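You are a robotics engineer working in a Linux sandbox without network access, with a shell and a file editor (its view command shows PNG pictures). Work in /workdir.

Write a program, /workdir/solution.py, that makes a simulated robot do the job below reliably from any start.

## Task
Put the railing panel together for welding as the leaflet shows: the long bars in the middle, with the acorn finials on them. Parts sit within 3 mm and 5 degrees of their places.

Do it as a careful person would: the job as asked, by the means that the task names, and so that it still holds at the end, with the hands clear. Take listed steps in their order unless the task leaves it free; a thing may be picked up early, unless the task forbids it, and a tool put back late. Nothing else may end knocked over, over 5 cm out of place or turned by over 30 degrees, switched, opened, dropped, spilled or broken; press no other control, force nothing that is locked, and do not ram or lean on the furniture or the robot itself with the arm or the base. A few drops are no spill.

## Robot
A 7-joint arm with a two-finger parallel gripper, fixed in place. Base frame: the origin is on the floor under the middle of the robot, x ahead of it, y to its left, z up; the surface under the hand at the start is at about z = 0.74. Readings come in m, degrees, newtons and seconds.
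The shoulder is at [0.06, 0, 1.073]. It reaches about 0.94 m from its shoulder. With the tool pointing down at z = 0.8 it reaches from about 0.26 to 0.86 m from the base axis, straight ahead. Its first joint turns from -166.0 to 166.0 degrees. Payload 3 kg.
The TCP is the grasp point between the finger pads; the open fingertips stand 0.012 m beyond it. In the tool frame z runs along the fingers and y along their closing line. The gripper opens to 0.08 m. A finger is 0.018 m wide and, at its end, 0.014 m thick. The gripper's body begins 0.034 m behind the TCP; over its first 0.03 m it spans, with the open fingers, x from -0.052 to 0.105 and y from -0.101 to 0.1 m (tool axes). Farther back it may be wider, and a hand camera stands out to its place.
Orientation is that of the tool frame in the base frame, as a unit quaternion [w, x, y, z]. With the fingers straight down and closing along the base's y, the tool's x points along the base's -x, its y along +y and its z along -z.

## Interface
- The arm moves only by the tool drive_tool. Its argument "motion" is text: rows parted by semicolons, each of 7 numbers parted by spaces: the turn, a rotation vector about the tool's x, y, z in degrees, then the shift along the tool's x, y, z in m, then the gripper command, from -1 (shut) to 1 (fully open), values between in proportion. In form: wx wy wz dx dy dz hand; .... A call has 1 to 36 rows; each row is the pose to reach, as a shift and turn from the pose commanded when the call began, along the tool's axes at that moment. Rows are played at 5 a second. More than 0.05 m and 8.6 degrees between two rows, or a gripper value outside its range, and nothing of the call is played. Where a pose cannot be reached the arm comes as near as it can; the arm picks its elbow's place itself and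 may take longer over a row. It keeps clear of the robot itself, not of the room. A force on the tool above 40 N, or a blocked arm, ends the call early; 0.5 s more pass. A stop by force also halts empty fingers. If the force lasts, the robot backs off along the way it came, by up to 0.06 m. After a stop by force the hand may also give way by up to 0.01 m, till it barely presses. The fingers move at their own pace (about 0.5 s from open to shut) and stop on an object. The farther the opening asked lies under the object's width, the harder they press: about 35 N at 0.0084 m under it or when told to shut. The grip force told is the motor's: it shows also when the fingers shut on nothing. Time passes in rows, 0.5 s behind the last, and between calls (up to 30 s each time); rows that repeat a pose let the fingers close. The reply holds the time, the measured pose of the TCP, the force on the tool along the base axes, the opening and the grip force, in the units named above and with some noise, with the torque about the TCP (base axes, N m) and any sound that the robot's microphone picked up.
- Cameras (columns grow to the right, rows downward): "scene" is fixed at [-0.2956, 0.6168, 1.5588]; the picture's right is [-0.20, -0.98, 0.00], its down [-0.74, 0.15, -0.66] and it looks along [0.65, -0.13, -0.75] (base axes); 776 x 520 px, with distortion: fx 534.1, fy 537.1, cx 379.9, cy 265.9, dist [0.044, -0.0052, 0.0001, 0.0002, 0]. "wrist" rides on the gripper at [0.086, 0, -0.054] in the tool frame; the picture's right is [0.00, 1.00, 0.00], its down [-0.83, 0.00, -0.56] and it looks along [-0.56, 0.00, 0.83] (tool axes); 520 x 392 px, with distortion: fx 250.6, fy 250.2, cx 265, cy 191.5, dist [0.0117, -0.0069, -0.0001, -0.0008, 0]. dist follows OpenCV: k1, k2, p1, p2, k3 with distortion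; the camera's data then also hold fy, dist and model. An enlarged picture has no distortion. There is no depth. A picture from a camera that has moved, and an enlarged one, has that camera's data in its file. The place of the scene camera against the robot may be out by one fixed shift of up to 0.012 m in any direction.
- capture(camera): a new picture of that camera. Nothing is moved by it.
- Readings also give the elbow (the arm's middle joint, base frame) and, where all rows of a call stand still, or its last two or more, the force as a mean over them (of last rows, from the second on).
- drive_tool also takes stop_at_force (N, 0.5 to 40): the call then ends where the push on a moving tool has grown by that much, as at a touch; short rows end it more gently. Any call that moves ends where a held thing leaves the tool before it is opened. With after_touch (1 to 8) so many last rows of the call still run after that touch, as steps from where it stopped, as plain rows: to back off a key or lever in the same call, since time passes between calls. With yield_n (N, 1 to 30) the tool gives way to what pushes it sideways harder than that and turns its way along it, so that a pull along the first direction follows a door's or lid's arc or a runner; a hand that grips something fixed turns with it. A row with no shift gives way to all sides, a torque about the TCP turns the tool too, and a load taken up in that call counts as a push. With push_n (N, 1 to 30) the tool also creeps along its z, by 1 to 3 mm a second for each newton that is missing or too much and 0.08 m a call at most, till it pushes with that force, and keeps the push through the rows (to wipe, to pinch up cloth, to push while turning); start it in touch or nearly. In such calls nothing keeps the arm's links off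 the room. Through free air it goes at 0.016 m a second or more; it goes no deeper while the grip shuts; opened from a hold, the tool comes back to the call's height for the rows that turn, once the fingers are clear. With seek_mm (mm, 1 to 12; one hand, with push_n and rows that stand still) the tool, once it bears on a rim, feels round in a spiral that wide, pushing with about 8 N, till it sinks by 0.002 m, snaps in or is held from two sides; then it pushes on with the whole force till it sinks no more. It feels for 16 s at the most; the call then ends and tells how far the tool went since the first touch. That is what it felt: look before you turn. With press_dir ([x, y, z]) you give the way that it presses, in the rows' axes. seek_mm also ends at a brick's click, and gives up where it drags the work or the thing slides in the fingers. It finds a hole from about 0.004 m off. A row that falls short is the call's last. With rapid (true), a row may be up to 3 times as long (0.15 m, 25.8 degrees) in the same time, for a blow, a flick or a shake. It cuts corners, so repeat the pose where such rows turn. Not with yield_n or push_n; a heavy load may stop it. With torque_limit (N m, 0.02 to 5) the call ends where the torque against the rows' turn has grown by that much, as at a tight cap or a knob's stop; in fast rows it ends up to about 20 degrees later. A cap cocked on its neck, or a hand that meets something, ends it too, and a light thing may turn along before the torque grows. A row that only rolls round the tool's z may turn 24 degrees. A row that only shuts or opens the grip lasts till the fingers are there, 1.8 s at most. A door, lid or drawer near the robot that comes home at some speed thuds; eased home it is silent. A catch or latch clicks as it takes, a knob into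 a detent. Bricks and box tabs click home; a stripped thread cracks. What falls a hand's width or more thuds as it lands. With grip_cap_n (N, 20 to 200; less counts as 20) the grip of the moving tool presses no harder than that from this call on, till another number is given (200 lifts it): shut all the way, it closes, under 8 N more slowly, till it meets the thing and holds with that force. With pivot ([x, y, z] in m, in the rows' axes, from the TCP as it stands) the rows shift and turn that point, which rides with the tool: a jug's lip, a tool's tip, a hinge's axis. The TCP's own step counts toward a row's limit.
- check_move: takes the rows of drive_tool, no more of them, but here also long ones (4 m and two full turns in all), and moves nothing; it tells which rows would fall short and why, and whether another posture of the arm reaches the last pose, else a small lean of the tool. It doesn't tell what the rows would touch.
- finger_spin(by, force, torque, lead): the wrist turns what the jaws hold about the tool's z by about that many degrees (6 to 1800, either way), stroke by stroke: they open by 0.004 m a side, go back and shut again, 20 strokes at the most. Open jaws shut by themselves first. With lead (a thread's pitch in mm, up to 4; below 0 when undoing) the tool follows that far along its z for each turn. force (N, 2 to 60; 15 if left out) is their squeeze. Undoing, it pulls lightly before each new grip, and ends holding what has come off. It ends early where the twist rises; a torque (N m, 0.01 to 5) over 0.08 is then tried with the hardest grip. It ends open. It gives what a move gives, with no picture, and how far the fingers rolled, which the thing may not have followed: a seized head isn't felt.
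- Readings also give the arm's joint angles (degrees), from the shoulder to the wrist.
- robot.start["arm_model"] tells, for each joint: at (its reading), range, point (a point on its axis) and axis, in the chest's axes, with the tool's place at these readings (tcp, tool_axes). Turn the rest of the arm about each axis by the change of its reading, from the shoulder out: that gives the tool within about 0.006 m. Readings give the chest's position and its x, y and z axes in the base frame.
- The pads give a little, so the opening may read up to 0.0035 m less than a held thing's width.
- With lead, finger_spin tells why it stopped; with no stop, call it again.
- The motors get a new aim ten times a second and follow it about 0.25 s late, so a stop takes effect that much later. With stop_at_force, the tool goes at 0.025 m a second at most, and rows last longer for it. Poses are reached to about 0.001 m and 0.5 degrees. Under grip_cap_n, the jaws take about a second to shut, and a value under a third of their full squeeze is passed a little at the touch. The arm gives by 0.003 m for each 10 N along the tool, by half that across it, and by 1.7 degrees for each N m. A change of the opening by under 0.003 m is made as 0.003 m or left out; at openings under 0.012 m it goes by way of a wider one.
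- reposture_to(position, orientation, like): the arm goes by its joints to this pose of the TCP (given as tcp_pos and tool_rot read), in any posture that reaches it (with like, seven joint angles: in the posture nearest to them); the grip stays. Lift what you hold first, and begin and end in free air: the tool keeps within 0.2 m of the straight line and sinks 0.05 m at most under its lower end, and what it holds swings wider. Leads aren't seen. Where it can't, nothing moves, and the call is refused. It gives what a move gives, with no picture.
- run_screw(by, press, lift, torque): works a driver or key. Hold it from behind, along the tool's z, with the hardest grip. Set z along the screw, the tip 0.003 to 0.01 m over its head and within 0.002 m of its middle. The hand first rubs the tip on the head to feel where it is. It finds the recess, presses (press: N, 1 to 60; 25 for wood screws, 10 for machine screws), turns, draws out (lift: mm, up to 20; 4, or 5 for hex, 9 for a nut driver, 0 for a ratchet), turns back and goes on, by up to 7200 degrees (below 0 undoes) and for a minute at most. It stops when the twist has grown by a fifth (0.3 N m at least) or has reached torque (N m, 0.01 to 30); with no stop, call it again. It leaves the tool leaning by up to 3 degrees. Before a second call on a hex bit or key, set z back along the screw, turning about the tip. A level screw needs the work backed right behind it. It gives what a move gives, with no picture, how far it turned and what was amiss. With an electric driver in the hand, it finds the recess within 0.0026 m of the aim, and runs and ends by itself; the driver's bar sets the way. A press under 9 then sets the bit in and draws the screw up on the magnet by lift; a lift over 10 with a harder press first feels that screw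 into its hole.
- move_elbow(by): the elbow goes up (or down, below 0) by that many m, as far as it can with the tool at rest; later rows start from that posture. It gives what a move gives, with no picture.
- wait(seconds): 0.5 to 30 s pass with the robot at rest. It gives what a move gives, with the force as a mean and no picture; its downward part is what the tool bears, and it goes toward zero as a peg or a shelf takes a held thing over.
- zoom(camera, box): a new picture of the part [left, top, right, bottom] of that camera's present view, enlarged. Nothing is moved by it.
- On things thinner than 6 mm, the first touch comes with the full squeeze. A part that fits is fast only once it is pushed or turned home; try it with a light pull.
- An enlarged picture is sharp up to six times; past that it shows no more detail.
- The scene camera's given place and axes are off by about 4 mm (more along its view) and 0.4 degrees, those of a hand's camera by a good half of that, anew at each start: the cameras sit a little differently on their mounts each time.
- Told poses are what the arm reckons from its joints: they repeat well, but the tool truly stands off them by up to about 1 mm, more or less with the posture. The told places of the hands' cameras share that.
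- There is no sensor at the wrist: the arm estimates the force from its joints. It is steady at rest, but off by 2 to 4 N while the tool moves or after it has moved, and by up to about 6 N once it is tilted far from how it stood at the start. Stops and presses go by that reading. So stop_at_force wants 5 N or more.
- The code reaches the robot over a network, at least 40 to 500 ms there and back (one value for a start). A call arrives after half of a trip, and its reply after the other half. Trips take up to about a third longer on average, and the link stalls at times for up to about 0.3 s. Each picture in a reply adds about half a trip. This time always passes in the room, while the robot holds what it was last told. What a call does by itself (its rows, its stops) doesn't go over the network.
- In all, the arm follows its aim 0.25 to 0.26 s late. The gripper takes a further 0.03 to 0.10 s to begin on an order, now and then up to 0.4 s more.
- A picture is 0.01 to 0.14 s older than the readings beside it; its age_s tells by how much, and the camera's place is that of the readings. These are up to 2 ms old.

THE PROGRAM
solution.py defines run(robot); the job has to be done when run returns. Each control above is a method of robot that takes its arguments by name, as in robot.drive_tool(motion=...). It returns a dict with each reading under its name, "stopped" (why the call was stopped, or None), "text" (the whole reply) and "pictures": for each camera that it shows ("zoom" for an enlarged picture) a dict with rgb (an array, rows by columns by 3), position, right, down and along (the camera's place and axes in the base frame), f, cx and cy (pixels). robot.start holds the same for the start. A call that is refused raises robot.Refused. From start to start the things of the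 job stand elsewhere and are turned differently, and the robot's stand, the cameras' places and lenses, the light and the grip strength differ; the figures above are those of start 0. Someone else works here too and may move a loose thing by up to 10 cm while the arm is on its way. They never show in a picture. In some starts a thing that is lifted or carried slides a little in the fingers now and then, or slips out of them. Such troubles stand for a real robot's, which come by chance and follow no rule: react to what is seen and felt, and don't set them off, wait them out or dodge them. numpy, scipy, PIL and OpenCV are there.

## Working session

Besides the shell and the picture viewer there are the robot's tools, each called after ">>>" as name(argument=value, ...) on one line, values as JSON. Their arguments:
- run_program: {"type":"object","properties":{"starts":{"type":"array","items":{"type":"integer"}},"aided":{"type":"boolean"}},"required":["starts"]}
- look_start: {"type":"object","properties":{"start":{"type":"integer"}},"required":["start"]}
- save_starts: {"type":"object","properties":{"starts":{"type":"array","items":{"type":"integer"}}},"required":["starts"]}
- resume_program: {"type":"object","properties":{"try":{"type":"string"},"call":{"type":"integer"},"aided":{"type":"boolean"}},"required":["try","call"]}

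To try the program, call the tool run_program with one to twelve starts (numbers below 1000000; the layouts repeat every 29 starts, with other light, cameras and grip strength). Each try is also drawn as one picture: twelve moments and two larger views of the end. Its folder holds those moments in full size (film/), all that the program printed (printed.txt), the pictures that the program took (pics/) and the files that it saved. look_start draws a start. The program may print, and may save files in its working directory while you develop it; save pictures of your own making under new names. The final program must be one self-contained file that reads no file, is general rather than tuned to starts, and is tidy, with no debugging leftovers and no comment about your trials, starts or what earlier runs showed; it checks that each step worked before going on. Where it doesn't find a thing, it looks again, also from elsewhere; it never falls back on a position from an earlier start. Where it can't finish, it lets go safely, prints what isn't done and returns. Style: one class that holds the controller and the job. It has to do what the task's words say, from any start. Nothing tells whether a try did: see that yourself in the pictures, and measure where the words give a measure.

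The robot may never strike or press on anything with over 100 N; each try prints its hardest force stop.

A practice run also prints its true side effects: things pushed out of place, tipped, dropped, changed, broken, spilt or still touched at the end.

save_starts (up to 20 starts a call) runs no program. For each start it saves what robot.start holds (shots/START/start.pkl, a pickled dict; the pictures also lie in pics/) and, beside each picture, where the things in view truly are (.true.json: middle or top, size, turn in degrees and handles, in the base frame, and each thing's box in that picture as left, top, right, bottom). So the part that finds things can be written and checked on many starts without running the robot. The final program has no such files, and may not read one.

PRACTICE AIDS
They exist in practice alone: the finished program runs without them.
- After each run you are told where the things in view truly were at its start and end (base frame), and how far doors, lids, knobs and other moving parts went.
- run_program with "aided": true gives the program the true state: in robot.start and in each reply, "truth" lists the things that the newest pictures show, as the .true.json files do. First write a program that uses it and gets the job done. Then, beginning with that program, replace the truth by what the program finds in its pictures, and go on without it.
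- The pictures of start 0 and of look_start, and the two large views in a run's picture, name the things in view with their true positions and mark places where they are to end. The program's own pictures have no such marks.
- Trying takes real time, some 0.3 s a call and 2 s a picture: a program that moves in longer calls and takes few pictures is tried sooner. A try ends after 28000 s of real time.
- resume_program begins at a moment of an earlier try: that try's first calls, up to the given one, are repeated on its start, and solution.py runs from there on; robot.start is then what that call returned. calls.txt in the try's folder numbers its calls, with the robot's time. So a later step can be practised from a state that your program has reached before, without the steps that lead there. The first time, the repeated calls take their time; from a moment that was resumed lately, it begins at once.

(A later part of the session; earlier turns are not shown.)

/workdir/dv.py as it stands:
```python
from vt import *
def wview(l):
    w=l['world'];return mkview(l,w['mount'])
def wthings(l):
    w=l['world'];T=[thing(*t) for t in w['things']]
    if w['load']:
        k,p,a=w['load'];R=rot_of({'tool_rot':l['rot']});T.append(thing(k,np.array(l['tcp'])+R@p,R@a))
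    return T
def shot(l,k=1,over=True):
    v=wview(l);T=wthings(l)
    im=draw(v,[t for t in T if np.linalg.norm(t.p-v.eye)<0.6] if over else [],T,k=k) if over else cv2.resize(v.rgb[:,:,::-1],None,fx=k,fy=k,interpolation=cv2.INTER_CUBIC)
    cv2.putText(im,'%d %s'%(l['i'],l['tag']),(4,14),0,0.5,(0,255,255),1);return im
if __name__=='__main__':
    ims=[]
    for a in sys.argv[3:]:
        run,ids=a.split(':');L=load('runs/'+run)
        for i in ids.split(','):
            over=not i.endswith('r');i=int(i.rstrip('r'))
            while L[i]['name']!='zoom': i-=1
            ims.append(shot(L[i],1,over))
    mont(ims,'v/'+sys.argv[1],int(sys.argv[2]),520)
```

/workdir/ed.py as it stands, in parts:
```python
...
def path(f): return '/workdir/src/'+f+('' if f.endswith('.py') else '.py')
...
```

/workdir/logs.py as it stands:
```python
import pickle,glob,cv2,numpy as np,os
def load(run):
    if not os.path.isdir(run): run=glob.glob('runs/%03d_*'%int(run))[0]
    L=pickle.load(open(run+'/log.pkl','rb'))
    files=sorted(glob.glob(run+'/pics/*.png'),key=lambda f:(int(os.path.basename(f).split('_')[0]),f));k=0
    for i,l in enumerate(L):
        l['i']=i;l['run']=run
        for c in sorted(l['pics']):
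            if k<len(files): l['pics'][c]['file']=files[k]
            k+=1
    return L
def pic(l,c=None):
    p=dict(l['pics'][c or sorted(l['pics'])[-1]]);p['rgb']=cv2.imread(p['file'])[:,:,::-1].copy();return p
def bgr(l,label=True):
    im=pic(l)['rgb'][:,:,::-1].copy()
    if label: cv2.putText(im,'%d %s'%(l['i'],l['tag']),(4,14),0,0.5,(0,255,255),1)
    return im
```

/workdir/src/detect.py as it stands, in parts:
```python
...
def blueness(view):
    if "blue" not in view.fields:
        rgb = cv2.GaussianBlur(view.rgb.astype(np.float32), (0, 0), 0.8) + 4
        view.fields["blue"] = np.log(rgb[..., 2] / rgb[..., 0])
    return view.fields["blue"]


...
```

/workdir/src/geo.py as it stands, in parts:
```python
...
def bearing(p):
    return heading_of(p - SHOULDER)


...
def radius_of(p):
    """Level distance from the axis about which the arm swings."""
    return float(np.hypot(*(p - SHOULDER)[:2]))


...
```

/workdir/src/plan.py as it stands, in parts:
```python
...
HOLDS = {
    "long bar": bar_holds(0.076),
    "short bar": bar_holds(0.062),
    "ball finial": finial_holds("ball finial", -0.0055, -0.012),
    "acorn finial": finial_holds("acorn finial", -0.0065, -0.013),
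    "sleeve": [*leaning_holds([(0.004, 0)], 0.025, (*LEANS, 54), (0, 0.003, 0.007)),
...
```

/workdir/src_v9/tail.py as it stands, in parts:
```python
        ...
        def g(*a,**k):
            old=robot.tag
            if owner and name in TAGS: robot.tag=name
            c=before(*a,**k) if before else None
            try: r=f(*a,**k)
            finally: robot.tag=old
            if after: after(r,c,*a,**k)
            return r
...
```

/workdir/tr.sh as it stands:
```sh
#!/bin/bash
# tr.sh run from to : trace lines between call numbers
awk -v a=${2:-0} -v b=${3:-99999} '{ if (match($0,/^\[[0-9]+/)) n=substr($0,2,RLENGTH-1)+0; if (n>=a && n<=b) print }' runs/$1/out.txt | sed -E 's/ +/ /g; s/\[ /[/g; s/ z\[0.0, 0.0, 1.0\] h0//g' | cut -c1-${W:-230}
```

View /workdir/runs/030_start57/film.png

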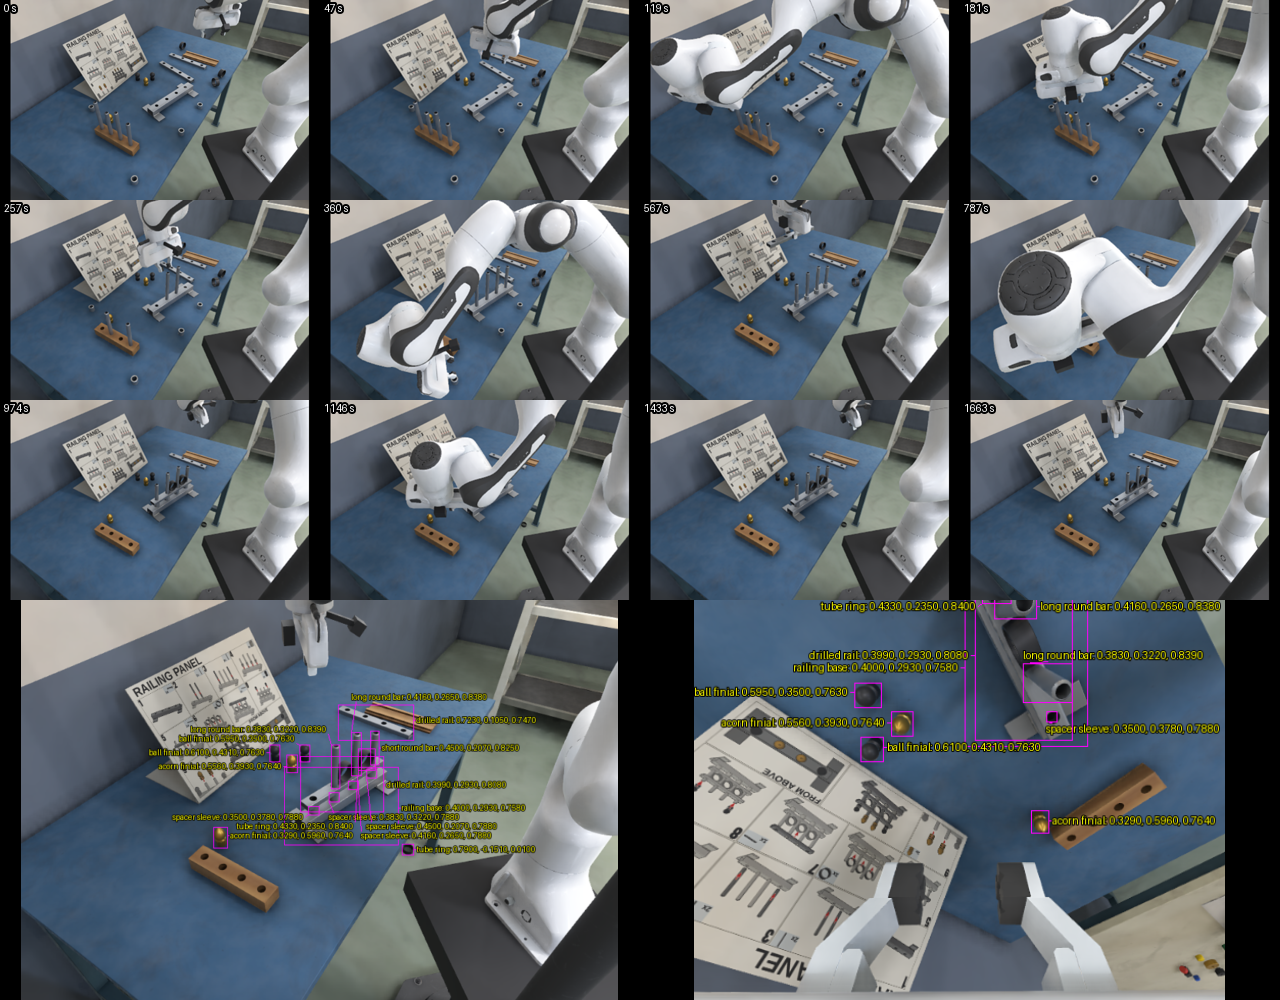

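```bash
cd /workdir && W=220 ./tr.sh 030_start57 417 700 | grep -v "set down"; python - <<'EOF'
from logs import *
L=load('runs/030_start57')
for l in L[319:325]+L[575:584]+L[645:651]:
    print(l['i'],l['name'],l['tag'],np.round(l['tcp'],3),l['width'],l['reply'].get('stopped'),'thud' in l['reply'].get('text',''), len(l['args'].get('motion','').split(';')))
EOF
```

```text
[417 874s] misfit ring inf [0.11, 0.13] [1.4 7.8 0.5] [-0. -0. 0.2]
[417 874s] survey cpu 130 missing {'ring': 1} ['leaflet', 'tray', 'rack'] base [400.4 292.8 740.2] z[0.0, 0.0, 1.0] h120
 rail 724 105; ball 595 350; ball 611 431; acorn 556 393; acorn 330 596
[417 874s] ===== ring 0.066
[509 1166s] ledges ring [] 150 [0.37, 0.38, 0.38, 0.41]
Setback: no ring is to be seen.
[527 1204s] study [117. 843. 755.] [] []
[531 1215s] misfit ring inf [0.1, 0.14] [0.3 8.1 0.4] [0. 0. -0.4]
[531 1215s] survey cpu 272 missing {'ring': 1} ['leaflet', 'tray', 'rack'] base [400.6 293. 740. ] z[0.0, 0.0, 1.0] h120
 rail 724 105; ball 595 350; ball 611 431; acorn 556 393; acorn 330 596
[531 1215s] ===== ring 0.066
Setback: no ring is to be seen.
[553 1266s] misfit ring inf [0.09, 0.13] [1.4 8.2 0.3] [0. 0. 0.2]
[553 1266s] survey cpu 278 missing {'ring': 1} ['leaflet', 'tray', 'rack'] base [400.6 292.9 740.1] z[0.0, 0.0, 1.0] h120
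 rail 724 105; ball 595 350; ball 611 431; acorn 556 393; acorn 330 596
[553 1266s] ===== ring 0.066
Setback: no ring is to be seen.
[571 1309s] misfit ring inf [0.09, 0.16] [0.1 7.7 1.1] [-0. 0. 1.2]
[571 1309s] survey cpu 283 missing {'ring': 1} ['leaflet', 'tray', 'rack'] base [400.5 293. 739.9] z[0.0, 0.0, 1.0] h120
 rail 724 105; ball 595 350; ball 611 431; acorn 556 393; acorn 330 596
[571 1309s] ===== ring 0.066
[639 1514s] ledges ring ['ring [364. 347.2 839.9] z[0.87, 0.5, 0.0] h30'] 120 [0.51, 0.61, 0.62, 0.63]
[639 1514s] pick ring [364. 347.2 839.9] z[0.87, 0.5, 0.0] h30 att [-60. 60. 0.] grip [-13. 26.5 0. ] rel [264.7 -0. -0. ] 0.012 0
[645 1546s] feel True [0.2 0.2 -0.7] [-3.9, -1.1, 1.5]
[647 1549s] gripped 0.0152 [0.44, 0.64, 0.68, 0.51]
Setback: the ring slipped out of the fingers.
[671 1607s] misfit ring inf [0.11, 0.13] [0.6 7.9 0.1] [0. -0. -2.8]
[671 1607s] survey cpu 405 missing {'ring': 1} ['leaflet', 'tray', 'rack'] base [400.5 292.7 740.1] z[0.0, 0.0, 1.0] h120
 rail 724 105; ball 595 350; ball 611 431; acorn 556 393; acorn 330 596
[671 1607s] ===== ring 0.066
Setback: no ring is to be seen.
[689 1646s] study [117. 843. 755.] [] []
[693 1656s] misfit ring inf [0.12, 0.15] [-1.6 8. 0.4] [0. 0. 1.6]
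[693 1656s] survey cpu 411 missing {'ring': 1} ['leaflet', 'tray', 'rack'] base [400.5 292.8 739.9] z[0.0, 0.0, 1.0] h120
 rail 724 105; ball 595 350; ball 611 431; acorn 556 393; acorn 330 596
[693 1656s] ===== ring 0.066
Setback: no ring is to be seen.
[695 1659s] withdraw [51.5, 23.2, -12.9, 93.9, 8.2, 85.5, 6.2]
Not done: ring, rail, ball finial, ball finial, acorn finial, acorn finial
[696 1663s] thuds [(323, 'clear_hand'), (649, 'clear_hand')]
[696 1663s] end real 2723 cpu 411
319 drive_tool pick [ 0.543 -0.047  0.782] 0.0357 None False 7
320 drive_tool pick [ 0.543 -0.047  0.782] 0.0198 None False 1
321 drive_tool pick [ 0.543 -0.046  0.817] 0.0198 None False 4
322 drive_tool line_up [ 0.531 -0.01   0.845] 0.0 stopped in row 6: the held thing left the tool; the commanded pose is now the measured one False 26
323 drive_tool clear_hand [ 0.531 -0.009  0.845] 0.03 None True 1
324 drive_tool clear_hand [ 0.531 -0.009  0.875] 0.03 None False 4
575 zoom search_ledges [0.653 0.165 0.96 ] 0.0357 None False 1
576 drive_tool search_ledges [ 0.619 -0.05   0.961] 0.0357 None False 11
577 zoom search_ledges [ 0.619 -0.05   0.961] 0.0357 None False 1
578 drive_tool search_ledges [0.688 0.085 0.96 ] 0.0357 None False 9
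579 zoom search_ledges [0.688 0.085 0.96 ] 0.0357 None False 1
580 drive_tool search_ledges [ 0.664 -0.008  0.96 ] 0.0357 None False 7
581 zoom search_ledges [ 0.664 -0.008  0.96 ] 0.0357 None False 1
582 drive_tool search_ledges [0.723 0.132 0.96 ] 0.0357 None False 9
583 zoom search_ledges [0.723 0.132 0.96 ] 0.0357 None False 1
645 drive_tool pick [0.348 0.385 0.841] 0.0357 None False 10
646 drive_tool pick [0.348 0.385 0.841] 0.0152 None False 1
647 drive_tool pick [0.347 0.385 0.877] 0.0152 None False 4
648 drive_tool set_down [0.185 0.615 0.851] 0.0 stopped in row 17: the held thing left the tool; the commanded pose is now the measured one False 20
649 drive_tool clear_hand [0.185 0.615 0.851] 0.03 None True 1
650 drive_tool clear_hand [0.184 0.615 0.881] 0.03 None False 4
```

```bash
cd /workdir && grep -n "Setback" runs/030_start68/out.txt | head -2;  W=200 ./tr.sh 030_start68 340 540 | grep -v "set down"; head -12 runs/030_start68/out.txt | cut -c1-200
```

```text
88:Setback: no rail is to be seen.
98:Setback: no rail is to be seen.
[340 714s] load [-0.5 0.1 0.2] [-0.1 -0.6 0.1] True 0.74
[340 714s] release [226.8 0.3 -0.1] 0.003 0.0715
[342 721s] feel True [0.1 0.3 0.3] [-0.7, -0.7, -1.2]
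[343 721s] load [-0.6 0. 0.7] [0.1 -0.5 0.1] True 0.72
[350 734s] misfit rail 0.11 [0.88, 0.88] [0.1 -0.2 0.3] [0. 0. -0.2]
[350 734s] ===== ring 0.0
[350 734s] pick ring [760.7 318.6 763.8] z[0.49, 0.87, 0.0] h61 att [-29.1 0. 0. ] grip [-13. 26.5 0. ] rel [46.8 -10. -0. ] 0.0015 0.013
[356 749s] feel True [0.2 0.1 0.1] [-1.0, -0.6, 0.9]
[358 752s] gripped 0.0198 [0.95, 0.95, 0.84, 0.85]
[363 760s] load [-1. 0.1 2.1] [0.5 0.1 -0. ] True 0.83
[363 760s] base [-0.2 0.7 -0.6] -0.02 tips [0. 0. 0.] [0.79, 0.0, 0.79]
[363 760s] release [46.8 -10.1 -0.5] 0.003 0.0143
[365 768s] feel True [0. -0.2 -0.3] [-0.2, -0.7, 2.0]
[372 780s] misfit ring 0.52 [0.7, 0.71] [-1. -0.3 1.1] [0. -0. 0.6]
[372 780s] ===== ring -0.066
[372 780s] pick ring [458. 143.7 763.8] z[-0.47, 0.88, 0.0] h118 att [208.1 10. -0. ] grip [-13. 21. 0.] rel [46.7 5. -0. ] 0.003 0.011
[378 794s] feel True [0.2 -0.2 0.3] [-1.6, -0.6, 1.1]
[380 797s] gripped 0.0198 [0.94, 0.94, 0.96, 0.96]
[385 807s] load [-0.6 0.3 1.2] [0.3 -0.3 -0. ] True 0.87
[385 807s] base [-0.6 0.4 0.3] 0.00 tips [0. 0. 0.] [0.68, 0.0, 0.79]
[385 807s] release [46.7 5.3 -0.3] 0.003 0.0102
[387 815s] feel True [0.7 0.2 0.6] [-1.9, -1.9, 0.9]
[394 827s] misfit ring 0.27 [0.68, 0.69] [-0.7 -0. 0.5] [-0. -0. -0.5]
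[394 827s] ===== ring 0.066
[394 827s] pick ring [495.4 193. 763.8] z[0.81, 0.59, 0.0] h36 att [-53.7 0. 0. ] grip [13. 21. 0.] rel [226.7 15. 0. ] 0.003 0.006
[400 840s] feel True [0.1 0.5 0.3] [-0.1, -0.5, 1.1]
[402 842s] gripped 0.0198 [0.95, 0.95, 0.75, 0.78]
[406 849s] load [-0.6 -0. 1.2] [0. 0.6 -0. ] True 0.86
[406 849s] base [0.7 -1.1 0.3] -0.03 tips [0. 0. 0.] [0.65, 0.78, 0.0]
[406 849s] release [226.7 14.4 -0. ] 0.003 0.0051
[408 857s] feel True [0.5 -0.2 0.1] [-1.7, -0.3, 1.2]
[415 870s] misfit ring 0.33 [0.65, 0.65] [-0.7 -0.6 0.5] [-0. 0. -0.5]
[415 870s] ===== rail 0.0
Setback: no rail is to be seen.
[425 887s] lying rail False [0.21]
[429 904s] misfit rail inf [0.25, 0.23] [-0.2 0. -0.6] [0. 0. -0.]
[429 904s] survey cpu 163 missing {'rail': 1} ['leaflet', 'tray', 'rack'] base [457.5 325.3 739.6] z[0.0, 0.0, 1.0] h47
 acorn 240 701; ball 388 602; ball 498 523; acorn 345 677
[429 904s] ===== rail 0.0
Setback: no rail is to be seen.
[439 921s] lying rail False [0.06]
[443 936s] misfit rail inf [0.23, 0.24] [-1.3 -4.1 0.2] [0. 0. -0.1]
[443 936s] survey cpu 167 missing {'rail': 1} ['leaflet', 'tray', 'rack'] base [457.5 325.6 739.8] z[0.0, 0.0, 1.0] h47
 acorn 240 701; ball 388 602; ball 498 523; acorn 345 677
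[443 936s] ===== rail 0.0
Setback: no rail is to be seen.
[454 954s] lying rail False [0.74]
[458 966s] study [-18. 918. 754.8] [] []
[462 978s] misfit rail inf [0.24, 0.25] [-1.5 -3. -0.1] [0. 0. 0.2]
[462 978s] survey cpu 173 missing {'rail': 1} ['leaflet', 'tray', 'rack'] base [457.9 324.8 739.5] z[0.0, 0.0, 1.0] h47
 acorn 240 701; ball 388 602; ball 498 523; acorn 345 677
[462 978s] ===== rail 0.0
Setback: no rail is to be seen.
[472 1001s] lying rail rail [856.3 207.5 748.9] z[0.06, -0.02, 1.0] h67 [0.0, 0.2, 0.33, 0.21, 0.24, 0.73, 0.73, 0.73, 0.73, 0.7, 0.72, 0.45, 0.74, 0.7, 0.7]
[476 1015s] study [348. 672. 754.8] ['acorn finial [345. 676.8 764.3]'] [0.79]
[476 1015s] survey cpu 181 missing {} ['leaflet', 'rack', 'tray'] base [457.1 325.5 739.8] z[0.0, 0.0, 1.0] h47
 acorn 240 701; ball 388 602; ball 498 523; rail 856 207; acorn 345 677
[476 1015s] ===== rail 0.0
[476 1015s] pick rail [856.3 207.5 748.9] z[0.06, -0.02, 1.0] h67 att [246.9 -14.7 -3.6] grip [33. 0. 10.] rel [46.7 -15. -0. ] 0.003 0.016
[482 1033s] feel True [0.1 0.9 0. ] [0.1, -1.5, 1.8]
[484 1037s] gripped 0.0299 [0.71, 0.71, 0.72, 0.72]
[486 1044s] load [0.6 0.4 3.3] [-0. 3.8 -0.2] True 0.78
[486 1044s] base [0. 0. 0.] 0.00 tips [-2.1 -1.4 0. ] [0.0, 0.89, 0.9, 0.69, 0.0]
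[489 1051s] load [0. -0.2 0.1] [0.2 0.1 -0.1] True 0.84
[492 1054s] load [0.2 0.1 0.1] [0.2 0.1 0. ] True 0.84
[492 1054s] release [46.6 -19. -0.5] 0.006 0.0182
[494 1059s] feel True [0.4 -0. -0.1] [-0.5, -1.5, -1.8]
[495 1059s] load [0.9 -0. 2.1] [-0.3 2.7 -0. ] True 0.76
[498 1066s] load [0.1 -0.1 0.4] [-0.1 0. 0.1] True 0.77
[498 1066s] base [0. 0. 0.] 0.00 tips [-1.7 -0. 0. ] [0.0, 0.85, 0.7, 0.75, 0.0]
[500 1070s] load [-0.1 -0.4 -0.6] [-0. -0.2 0.1] True 0.8
[500 1070s] release [46.6 -21.5 -0. ] 0.006 0.0169
[502 1075s] feel True [0. -0.2 -0.3] [-1.2, -1.1, -1.5]
[503 1075s] load [-0.8 0.4 0.4] [-0.2 -0.1 -0. ] True 0.8
[510 1088s] misfit rail 0.91 [0.87, 0.86] [-2.6 0.8 0.4] [0. 0. 0.1]
[510 1088s] ===== ball finial -0.099
[510 1088s] pick ball finial [498.3 522.6 763.3] att [240. 0. -0.] grip [-0. -0. -5.5] rel [181.7 0. -0. ] 0.012 0
[516 1101s] feel True [0.1 0.2 0.4] [-0.9, -0.3, 2.0]
[518 1104s] gripped 0.0235 [0.84, 0.84, 0.89, 0.89]
[522 1110s] load [0. 0.4 0.7] [0.2 -0.4 -0. ] True 0.76
[522 1110s] base [-1.9 0.3 0.3] 0.01 tips [-0.6 -0.9 0. ] [0.67, 0.64]
[522 1110s] release [241.8 0.4 -0.2] 0.012 0
[524 1114s] feel True [0.9 0.8 1.9] [0.4, -1.0, 6.4]
[531 1126s] misfit ball finial 0.56 [0.65, 0.66] [-1.2 -0.9 0.8] [-0.2 -0.2 -0. ]
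[531 1126s] ===== ball finial 0.099
[531 1126s] pick ball finial [387.6 601.8 763.3] att [0. 0. -0.] grip [-0. -0. -5.5] rel [181.8 0. -0. ] 0.012 0
[537 1137s] feel True [-0.5 -0.2 0.1] [-0.4, -1.1, 1.6]
[539 1140s] gripped 0.0232 [0.93, 0.93, 0.89, 0.89]
[18 35s] mount [ 0.7  1.   1.  -2.9  1.7 -3. ] base [456.4 325.2 739.8] z[0.0, 0.0, 1.0] h47
[23 49s] lying rail False [0.36]
[27 57s] study [105.  564.  754.8]  ['sleeve [104.  563.2 752.3] z[0.0, 0.0, 1.0] h0'] [0.75]
[31 62s] study [  3.  567.  754.8]  ['sleeve [  3.3 566.7 752.3] z[0.0, 0.0, 1.0] h0'] [0.75]
[35 69s] study [171.  540.  754.8]  ['sleeve [168.8 540.  752.3] z[0.0, 0.0, 1.0] h0'] [0.75]
[39 75s] study [222.  513.  754.8]  ['sleeve [217.8 512.4 752.3] z[0.0, 0.0, 1.0] h0'] [0.79]
[43 81s] study [240.  702.  754.8]  ['acorn finial [239.9 701.2 764.3] z[0.0, 0.0, 1.0] h0'] [0.79]
[47 87s] study [345.  678.  754.8]  ['acorn finial [345.2 677.  764.3] z[0.0, 0.0, 1.0] h0'] [0.83]
[51 94s] study [390.  603.  754.8]  ['ball finial [387.6 601.8 763.3] z[0.0, 0.0, 1.0] h0'] [0.73]
[55 100s] study [501.  525.  754.8]  ['ball finial [498.3 522.6 763.3] z[0.0, 0.0, 1.0] h0'] [0.76]
[55 100s] survey cpu 16 missing {'rail': 2, 'ring': 3} ['leaflet', 'rack'] base [457.3 325.6 739.6] z[0.0, 0.0, 1.0] h47
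      short 93 664; long  129 700; short 164 736; long  199 771; sleev 104 563; sleev 3 567; sleev 169 540; sleev 218 512; acorn 240 701; acorn 345 677; ball  388 602; ball  498 523
```

```bash
cd /workdir && python - <<'EOF'
from t16 import *
L=load('runs/030_start68')
for l in L:
    if l['name']=='zoom' and l['tag']=='sweep':
        v=wview(l);b=blueness(v)
        print(l['i'],round(bearing(np.array(l['tcp']))),round(radius_of(np.array(l['tcp'])),2),[round(float((b[r]>0.3).mean()),2) for r in (slice(0,50),slice(60,170))],np.round(np.percentile(b,[25,50,75,90]),2),l['world']['white'])
EOF
python dv.py a.png 3 030_start68:2r,4r,6r,8r,419r,421r; python dv.py b.png 3 030_start57:637,639,642,644,322r,326r
```

```text
2 56 0.58 [0.04, 0.15] [-0.17 -0.    0.31  0.39] None
4 78 0.58 [0.11, 0.62] [-0.15  0.24  0.36  0.43] None
6 100 0.58 [0.41, 0.5] [-0.18 -0.13  0.3   0.43] None
244 50 0.66 [0.01, 0.05] [-0.17 -0.08  0.28  0.36] -0.13824348151683807
246 72 0.66 [0.14, 0.57] [-0.14  0.28  0.38  0.45] -0.13824348151683807
248 94 0.66 [0.41, 0.62] [-0.18 -0.11  0.34  0.44] -0.13824348151683807
250 116 0.66 [0.34, 0.11] [-0.22 -0.16 -0.12  0.27] -0.13824348151683807
274 33 0.6 [0.01, 0.11] [-0.18  0.12  0.28  0.33] -0.13442207872867584
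276 55 0.6 [0.02, 0.14] [-0.17 -0.02  0.31  0.39] -0.13442207872867584
419 44 0.7 [0.1, 0.07] [-0.17  0.21  0.29  0.35] -0.13886526226997375
421 66 0.7 [0.08, 0.34] [-0.15  0.27  0.37  0.45] -0.13886526226997375
423 88 0.7 [0.65, 0.71] [-0.16  0.26  0.39  0.45] -0.13886526226997375
425 110 0.7 [0.43, 0.25] [-0.21 -0.16 -0.06  0.35] -0.13886526226997375
433 39 0.58 [0.03, 0.1] [-0.18  0.17  0.27  0.34] -0.13178792595863342
435 61 0.58 [0.01, 0.26] [-0.16  0.03  0.34  0.42] -0.13178792595863342
437 83 0.58 [0.4, 0.6] [-0.15  0.24  0.37  0.44] -0.13178792595863342
439 105 0.58 [0.45, 0.41] [-0.19 -0.14  0.25  0.4 ] -0.13178792595863342
447 50 0.66 [0.02, 0.07] [-0.18 -0.06  0.28  0.36] -0.14243194460868835
449 72 0.66 [0.17, 0.58] [-0.14  0.28  0.38  0.45] -0.14243194460868835
451 94 0.66 [0.42, 0.62] [-0.18 -0.1   0.34  0.43] -0.14243194460868835
454 116 0.66 [0.32, 0.11] [-0.22 -0.17 -0.12  0.26] -0.14243194460868835
466 33 0.6 [0.0, 0.09] [-0.18  0.15  0.27  0.33] -0.13727225363254547
468 55 0.6 [0.01, 0.15] [-0.17 -0.07  0.31  0.4 ] -0.13727225363254547
```

View /workdir/v/a.png

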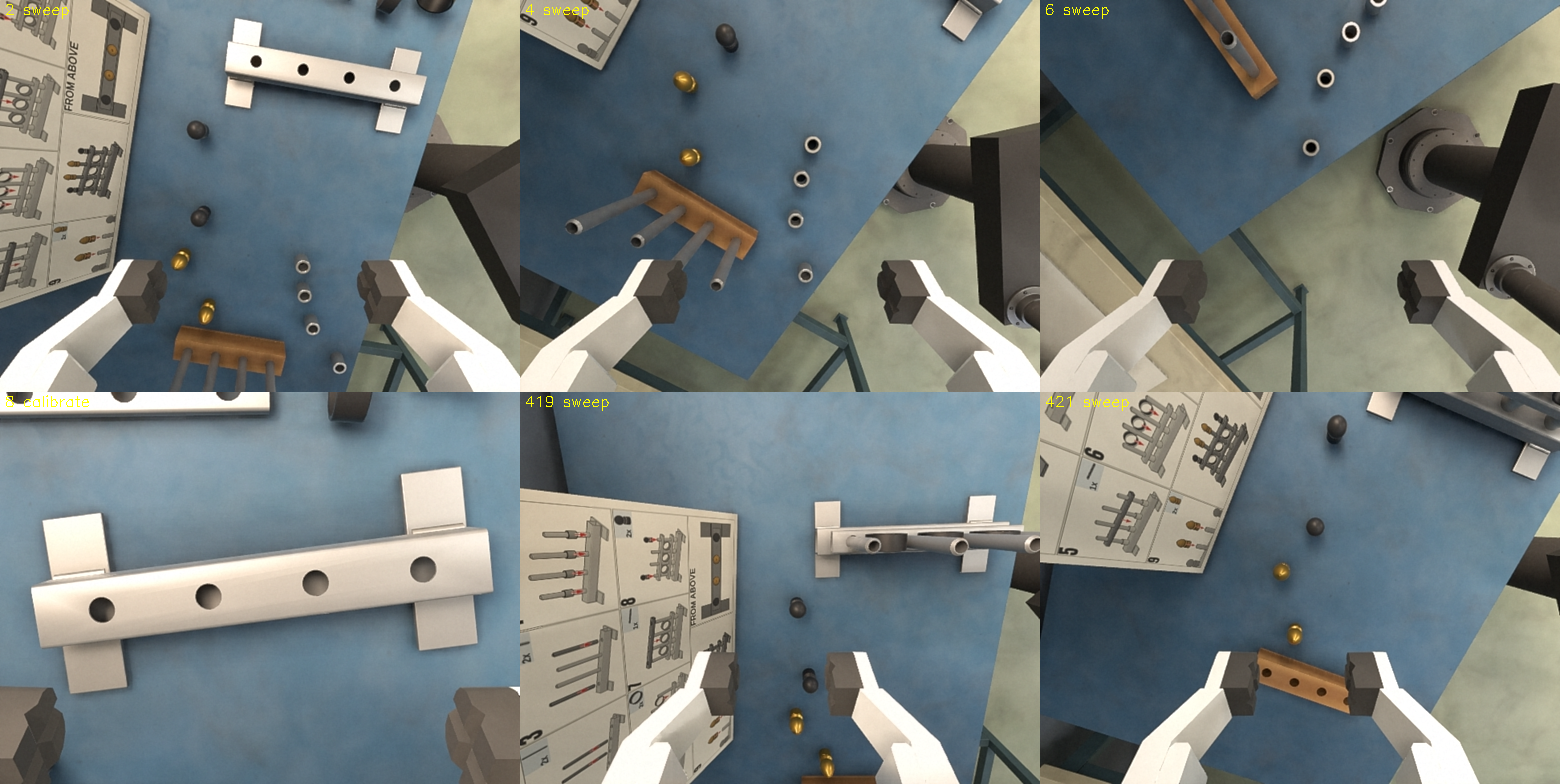

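View /workdir/v/b.png

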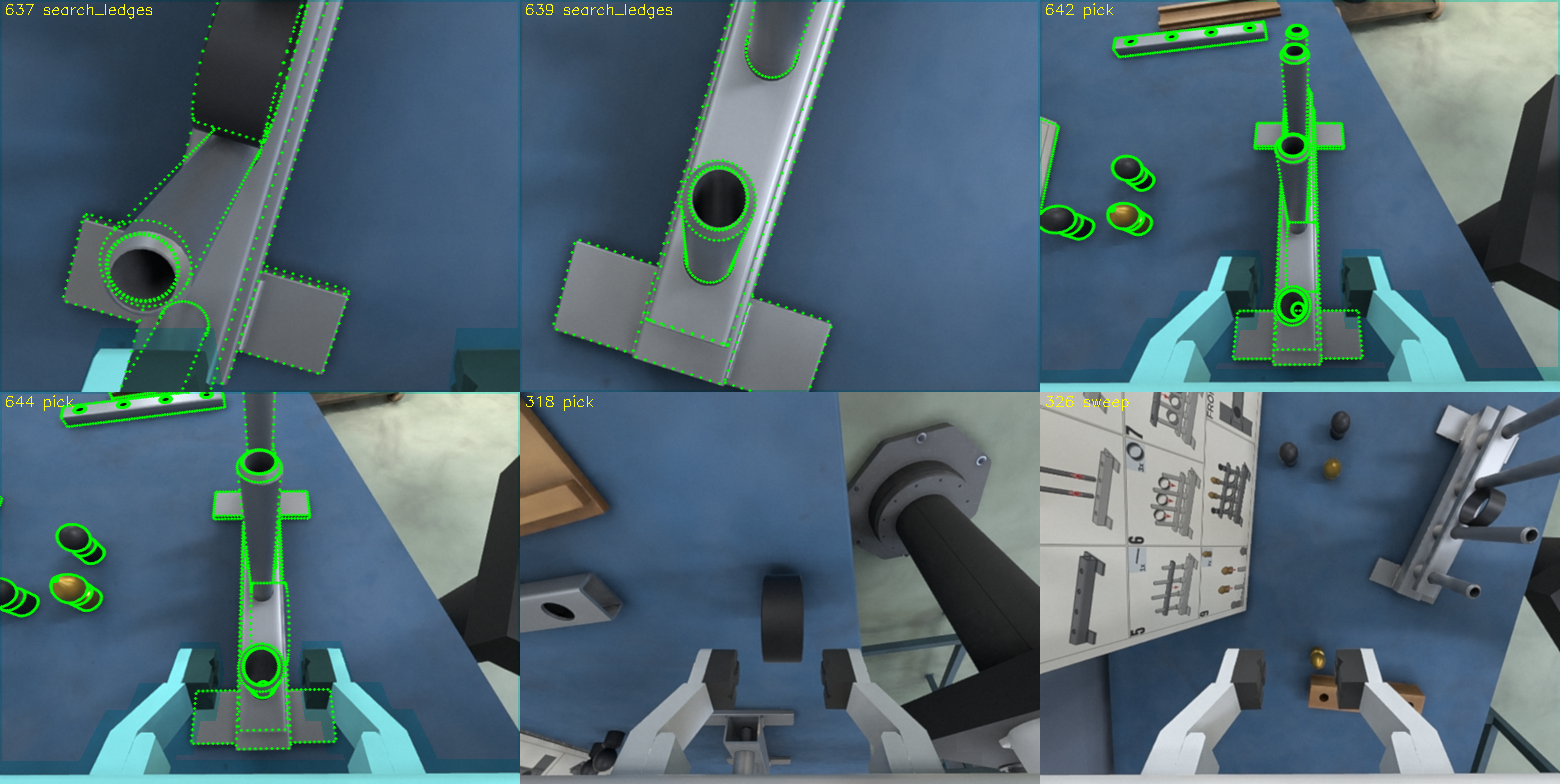

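```bash
cd /workdir && cat > t70.py <<'EOF'
from t16 import *
import glob
for run in sorted(glob.glob('runs/02[567]_*')+glob.glob('runs/030_*')):
    if not os.path.exists(run+'/log.pkl'): continue
    L=load(run);V=[];out=[]
    for l in L[:30]:
        if l['name']=='zoom' and l['tag']=='sweep':
            v=wview(l);b=blueness(v)
            w=np.median(b[(v.usable==0)&(v.rgb.min(axis=2)>100)&(v.rgb.max(axis=2)<250)])
            V.append((bearing(np.array(l['tcp'])),b,w))
    ang=[a for a,_,_ in V];k=next((i for i in range(1,len(V)) if ang[i]>ang[0]),len(V))
    for i,(a,b,w) in enumerate(V):
        r=slice(0,50) if i<k else slice(60,170)
        out.append('%2d/%2d/%2d'%(100*(b[r]>.3).mean(),100*(b[r]-w>.3).mean(),100*(b[r]-w>.22).mean())+(' |' if i==k-1 else ''))
    print(run[5:].ljust(12),'%.2f %.2f'%(min(w for _,_,w in V),max(w for _,_,w in V)),' '.join(out))
EOF
python t70.py; cat runs/0{25,26,27,30}*/out.txt | grep -A2 "] pick" | grep -o "pick [a-z]* \|gripped [0-9.]*" | paste -sd' ' | sed 's/pick/\n/g' | awk 'NF==3{k=$1; if(!(k in lo)||$3<lo[k])lo[k]=$3; if($3>hi[k])hi[k]=$3; c[k" "substr($3,1,5)]++} END{for(k in c)print k,c[k]}' | sort; grep ledges runs/029*/out.txt runs/02[5-7]*/out.txt | cut -c1-220
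```

```text
025_start20  0.00 0.05 75/75/77 46/45/46 90/90/90 52/51/52  0/ 0/ 0 | 71/70/73 30/30/32  1/ 1/ 2
025_start21  -0.04 -0.01 66/66/67 33/33/34  0/ 0/ 0 | 47/47/48 88/88/88 65/66/68 21/21/23
025_start22  -0.01 0.06 82/82/83 59/59/60 60/60/60 53/52/53 21/21/21  0/ 0/ 0 |
025_start23  0.00 0.02 95/95/96 56/56/57 66/66/68 65/65/65  3/ 3/ 3 | 51/51/52
025_start24  -0.03 0.00 82/82/83 57/57/57  0/ 0/ 0 | 40/40/41 91/91/92 67/67/70 30/30/32  0/ 1/ 2
025_start45  -0.06 -0.01 65/66/67 57/57/57  0/ 0/ 0 | 57/57/58 60/60/61 20/20/21
025_start46  -0.09 -0.03 51/52/53 56/57/58 15/15/16 | 77/77/78 62/63/64 12/12/14
025_start48  0.04 0.07 79/79/80 84/84/85 49/48/49 61/60/61 36/36/36  0/ 0/ 0 |  8/ 7/ 9
026_start41  0.03 0.06 88/87/89 79/79/80 56/55/56 53/53/53 26/26/27  0/ 0/ 0 | 28/27/28
026_start44  -0.02 0.03 52/52/53 75/76/76 43/43/44  0/ 0/ 0 | 87/87/88 63/63/65 11/11/13
026_start47  -0.05 -0.00 52/52/53 76/77/77 50/50/51  0/ 0/ 0 | 84/84/85 55/55/58  6/ 7/ 9
026_start49  0.02 0.05 95/95/95 45/43/46 57/57/58 61/61/61 29/29/29  0/ 0/ 0 | 54/53/55  2/ 2/ 3
026_start50  -0.01 0.02 92/92/93 82/82/83 41/41/42 49/49/49 22/22/22  0/ 0/ 0 | 30/30/32
026_start51  -0.03 -0.00 35/35/35  0/ 0/ 0 | 76/76/76 49/49/50 75/76/76 55/55/56
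026_start52  -0.02 -0.01 69/70/70 56/56/56 17/18/18 | 66/66/67 74/75/76 35/35/37
026_start75  0.03 0.05 39/39/39  0/ 0/ 0 | 52/51/52 47/47/47 78/78/78 53/53/54
027_start10  -0.01 0.02  8/ 8/ 8 | 59/59/60 41/41/42 69/69/70 66/66/67 16/16/17
027_start12  -0.03 0.02 52/52/52  0/ 0/ 0 | 57/57/58 48/48/49 81/82/82 62/62/64
027_start14  0.01 0.04 82/81/82 63/62/63 17/17/17 | 57/57/57 92/92/92 59/58/60  9/ 9/11
027_start53  -0.00 0.04 50/50/51 63/63/63 31/31/31  0/ 0/ 0 | 73/72/74 85/84/85 51/51/54  6/ 6/ 7
027_start54  -0.02 0.01 75/75/76 67/67/68 58/58/58 45/45/45 11/11/12 |  6/ 6/ 7
027_start56  -0.02 0.01 39/39/41 49/49/50 54/54/55 20/20/20  0/ 0/ 0 | 87/87/88 54/54/56 15/16/17
027_start6   -0.03 0.01 46/46/47 49/50/51 47/47/48 21/21/21  0/ 0/ 0 | 64/64/65 12/12/14
027_start7   -0.01 0.05 97/97/98 47/47/51 60/60/62 51/51/53  0/ 0/ 0 | 49/49/51
027_start8   0.07 0.10 60/60/60 47/46/47 49/48/49  0/ 0/ 0 | 68/67/68 20/19/20
027_start9   -0.02 0.00 51/51/52 30/30/31  0/ 0/ 0 | 45/45/45 89/90/90 73/73/75 34/34/36  1/ 1/ 2
030_start118 -0.09 -0.06 48/48/49 61/62/64 55/56/56  0/ 0/ 0 | 81/82/82 52/54/57  7/ 8/ 9
030_start127 0.04 0.09 89/89/89 87/86/87 50/49/50 62/62/63 40/39/40  0/ 0/ 0 | 26/25/27  1/ 0/ 1
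030_start57  0.04 0.06 59/59/59  0/ 0/ 0 | 64/64/65 49/49/49 81/80/81 57/56/58  9/ 8/ 9
030_start58  -0.03 -0.02 51/52/53 52/52/52  0/ 0/ 0 | 60/60/61 59/60/60 30/30/31
030_start59  0.05 0.07 80/78/80 83/82/83 51/51/51 57/55/57 53/53/53  0/ 0/ 0 |  3/ 2/ 3
030_start68  -0.14 -0.13  4/53/55 | 61/79/79 50/59/59
030_start71  0.05 0.06 79/76/80 49/48/49 80/79/80 62/61/63  0/ 0/ 0 | 70/69/71 26/25/26  2/ 1/ 2
030_start74  -0.07 -0.05 48/49/50 50/51/52 10/10/10 | 68/68/69 57/58/58  3/ 3/ 5
acorn 0.023 51
acorn 0.024 6
acorn 0.025 4
acorn 0.026 1
ball 0.022 1
ball 0.023 61
ball 0.026 2
long 0.015 66
long 0.016 2
rail 0.029 67
rail 0.03 8
ring 0.015 1
ring 0.019 102
ring 0.02 3
ring 0.047 4
ring 0.048 3
short 0.015 70
sleeve 0.023 57
sleeve 0.024 87
runs/029_start10/out.txt:[84 669s] ledges sleeve ['sleeve [514.1 437.2 758.7] z[0.0, 0.0, 1.0] h0'] 16 [0.44, 0.67, 0.67, 0.67]
runs/027_start10/out.txt:[367 750s] ledges sleeve [] 70 [0.37, 0.44, 0.46, 0.47]
```

```bash
cd /workdir && cat > t71.py <<'EOF'
from t16 import *
import glob,re
for run in sorted(glob.glob('runs/01[169]_*')+glob.glob('runs/02[1567]_*')+glob.glob('runs/030_*')):
    if not os.path.exists(run+'/log.pkl'): continue
    L=pickle.load(open(run+'/log.pkl','rb'))
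    for i,l in enumerate(L):
        if 'left the tool' in str(l['reply'].get('stopped')):
            j=i
            while 'world' not in L[j] or L[j]['tag']!='pick': j-=1
            before=L[j]['world']['things']; g=np.array(L[j+1]['tcp'])
            part=min((t for t in before if t[0] in HOLDS),key=lambda t:np.linalg.norm(t[1][:2]-g[:2]))
            k=i
            while k<len(L)-1 and not('world' in L[k] and L[k]['tag']=='pick'): k+=1
            after=L[k].get('world',{}).get('things',[])
            new=[t for t in after if t[0]==part[0] and not any(o[0]==t[0] and o is not part and np.linalg.norm(o[1]-t[1])<0.006 for o in before)]
            p=np.array(l['tcp']); rows=np.array(l['args']['motion'].replace(';',' ').split(),float).reshape(-1,7)
            m=re.search(r'row (\d+)',l['reply']['stopped']); r=int(m.group(1)) if m else 1
            v=np.linalg.norm(rows[max(r-3,0),3:6]-rows[max(r-4,0),3:6])*5
            print(run[5:].ljust(12),i,part[0][:6].ljust(6),l['tag'].ljust(8),'row %2d/%2d'%(r,len(rows)),'v %.2f'%v,'z %.0f'%(p[2]*1e3-740),'gone %.0f'%(np.linalg.norm((p-part[1])[:2])*1e3),'-> off by',[round(np.linalg.norm((t[1]-p)[:2])*1e3) for t in new])
EOF
python t71.py
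```

```text
011_start37  487 ring   pick     row  4/ 4 v 0.06 z 88 gone 17 -> off by [44]
011_start38  350 ring   set_down row 11/25 v 0.06 z 99 gone 133 -> off by []
011_start42  460 acorn  line_up  row  8/17 v 0.13 z 82 gone 157 -> off by [107]
011_start43  362 ring   pick     row  4/ 4 v 0.06 z 86 gone 18 -> off by [7]
016_start88  179 sleeve line_up  row 17/24 v 0.05 z 132 gone 124 -> off by [19]
016_start96  360 ring   line_up  row  8/14 v 0.10 z 141 gone 92 -> off by [17]
016_start98  455 ball f line_up  row  6/13 v 0.15 z 73 gone 98 -> off by [41]
019_start25  174 sleeve line_up  row 20/26 v 0.03 z 131 gone 103 -> off by [34]
019_start25  376 ring   pick     row  4/ 4 v 0.06 z 80 gone 13 -> off by [9]
019_start25  423 rail   pick     row  4/ 4 v 0.06 z 50 gone 1 -> off by [0]
019_start89  160 short  line_up  row 14/15 v 0.15 z 194 gone 322 -> off by [51]
019_start89  191 short  set_down row 29/34 v 0.05 z 174 gone 227 -> off by [14]
019_start89  586 rail   line_up  row  9/ 9 v 0.20 z 316 gone 105 -> off by [250, 89]
019_start95  175 short  pick     row  4/ 4 v 0.06 z 175 gone 0 -> off by [1]
021_start15  94 long b line_up  row 15/18 v 0.12 z 222 gone 329 -> off by [46]
021_start15  240 sleeve line_up  row  9/25 v 0.05 z 92 gone 56 -> off by [22]
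021_start16  154 short  pick     row  4/ 4 v 0.06 z 176 gone 0 -> off by [1]
025_start20  279 rail   line_up  row  6/21 v 0.14 z 69 gone 94 -> off by [54]
026_start47  112 long b pick     row  4/ 4 v 0.06 z 206 gone 1 -> off by [1]
026_start47  313 sleeve pick     row  4/ 4 v 0.06 z 58 gone 2 -> off by [1]
026_start50  221 sleeve pick     row  4/ 4 v 0.06 z 57 gone 6 -> off by [6]
026_start50  387 ring   line_up  row  6/16 v 0.13 z 155 gone 55 -> off by [71]
027_start10  255 sleeve line_up  row  6/ 7 v 0.14 z 198 gone 465 -> off by []
027_start14  137 short  line_up  row 24/24 v 0.07 z 195 gone 333 -> off by [23]
027_start14  460 ring   line_up  row 13/22 v 0.11 z 174 gone 177 -> off by [11]
027_start53  92 long b pick     row  4/ 4 v 0.06 z 205 gone 1 -> off by [0]
027_start53  206 sleeve line_up  row  3/14 v 0.00 z 144 gone 6 -> off by [20]
027_start56  303 sleeve pick     row  4/ 4 v 0.06 z 54 gone 2 -> off by [2]
027_start7   294 rail   line_up  row 12/12 v 0.18 z 302 gone 113 -> off by [24]
027_start7   331 rail   pick     row  4/ 4 v 0.06 z 50 gone 0 -> off by [1]
027_start8   151 short  line_up  row 15/17 v 0.13 z 194 gone 325 -> off by [43]
027_start8   184 short  pick     row  4/ 4 v 0.06 z 173 gone 1 -> off by [2]
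027_start8   287 sleeve line_up  row 11/28 v 0.03 z 172 gone 58 -> off by [16]
027_start8   337 sleeve pick     row  4/ 4 v 0.06 z 57 gone 5 -> off by [9]
027_start8   446 ring   line_up  row 12/12 v 0.14 z 260 gone 158 -> off by []
027_start9   342 sleeve pick     row  4/ 4 v 0.06 z 53 gone 2 -> off by [3]
030_start57  322 ring   line_up  row  6/26 v 0.06 z 105 gone 24 -> off by []
030_start57  648 short  set_down row 17/20 v 0.14 z 111 gone 289 -> off by []
```

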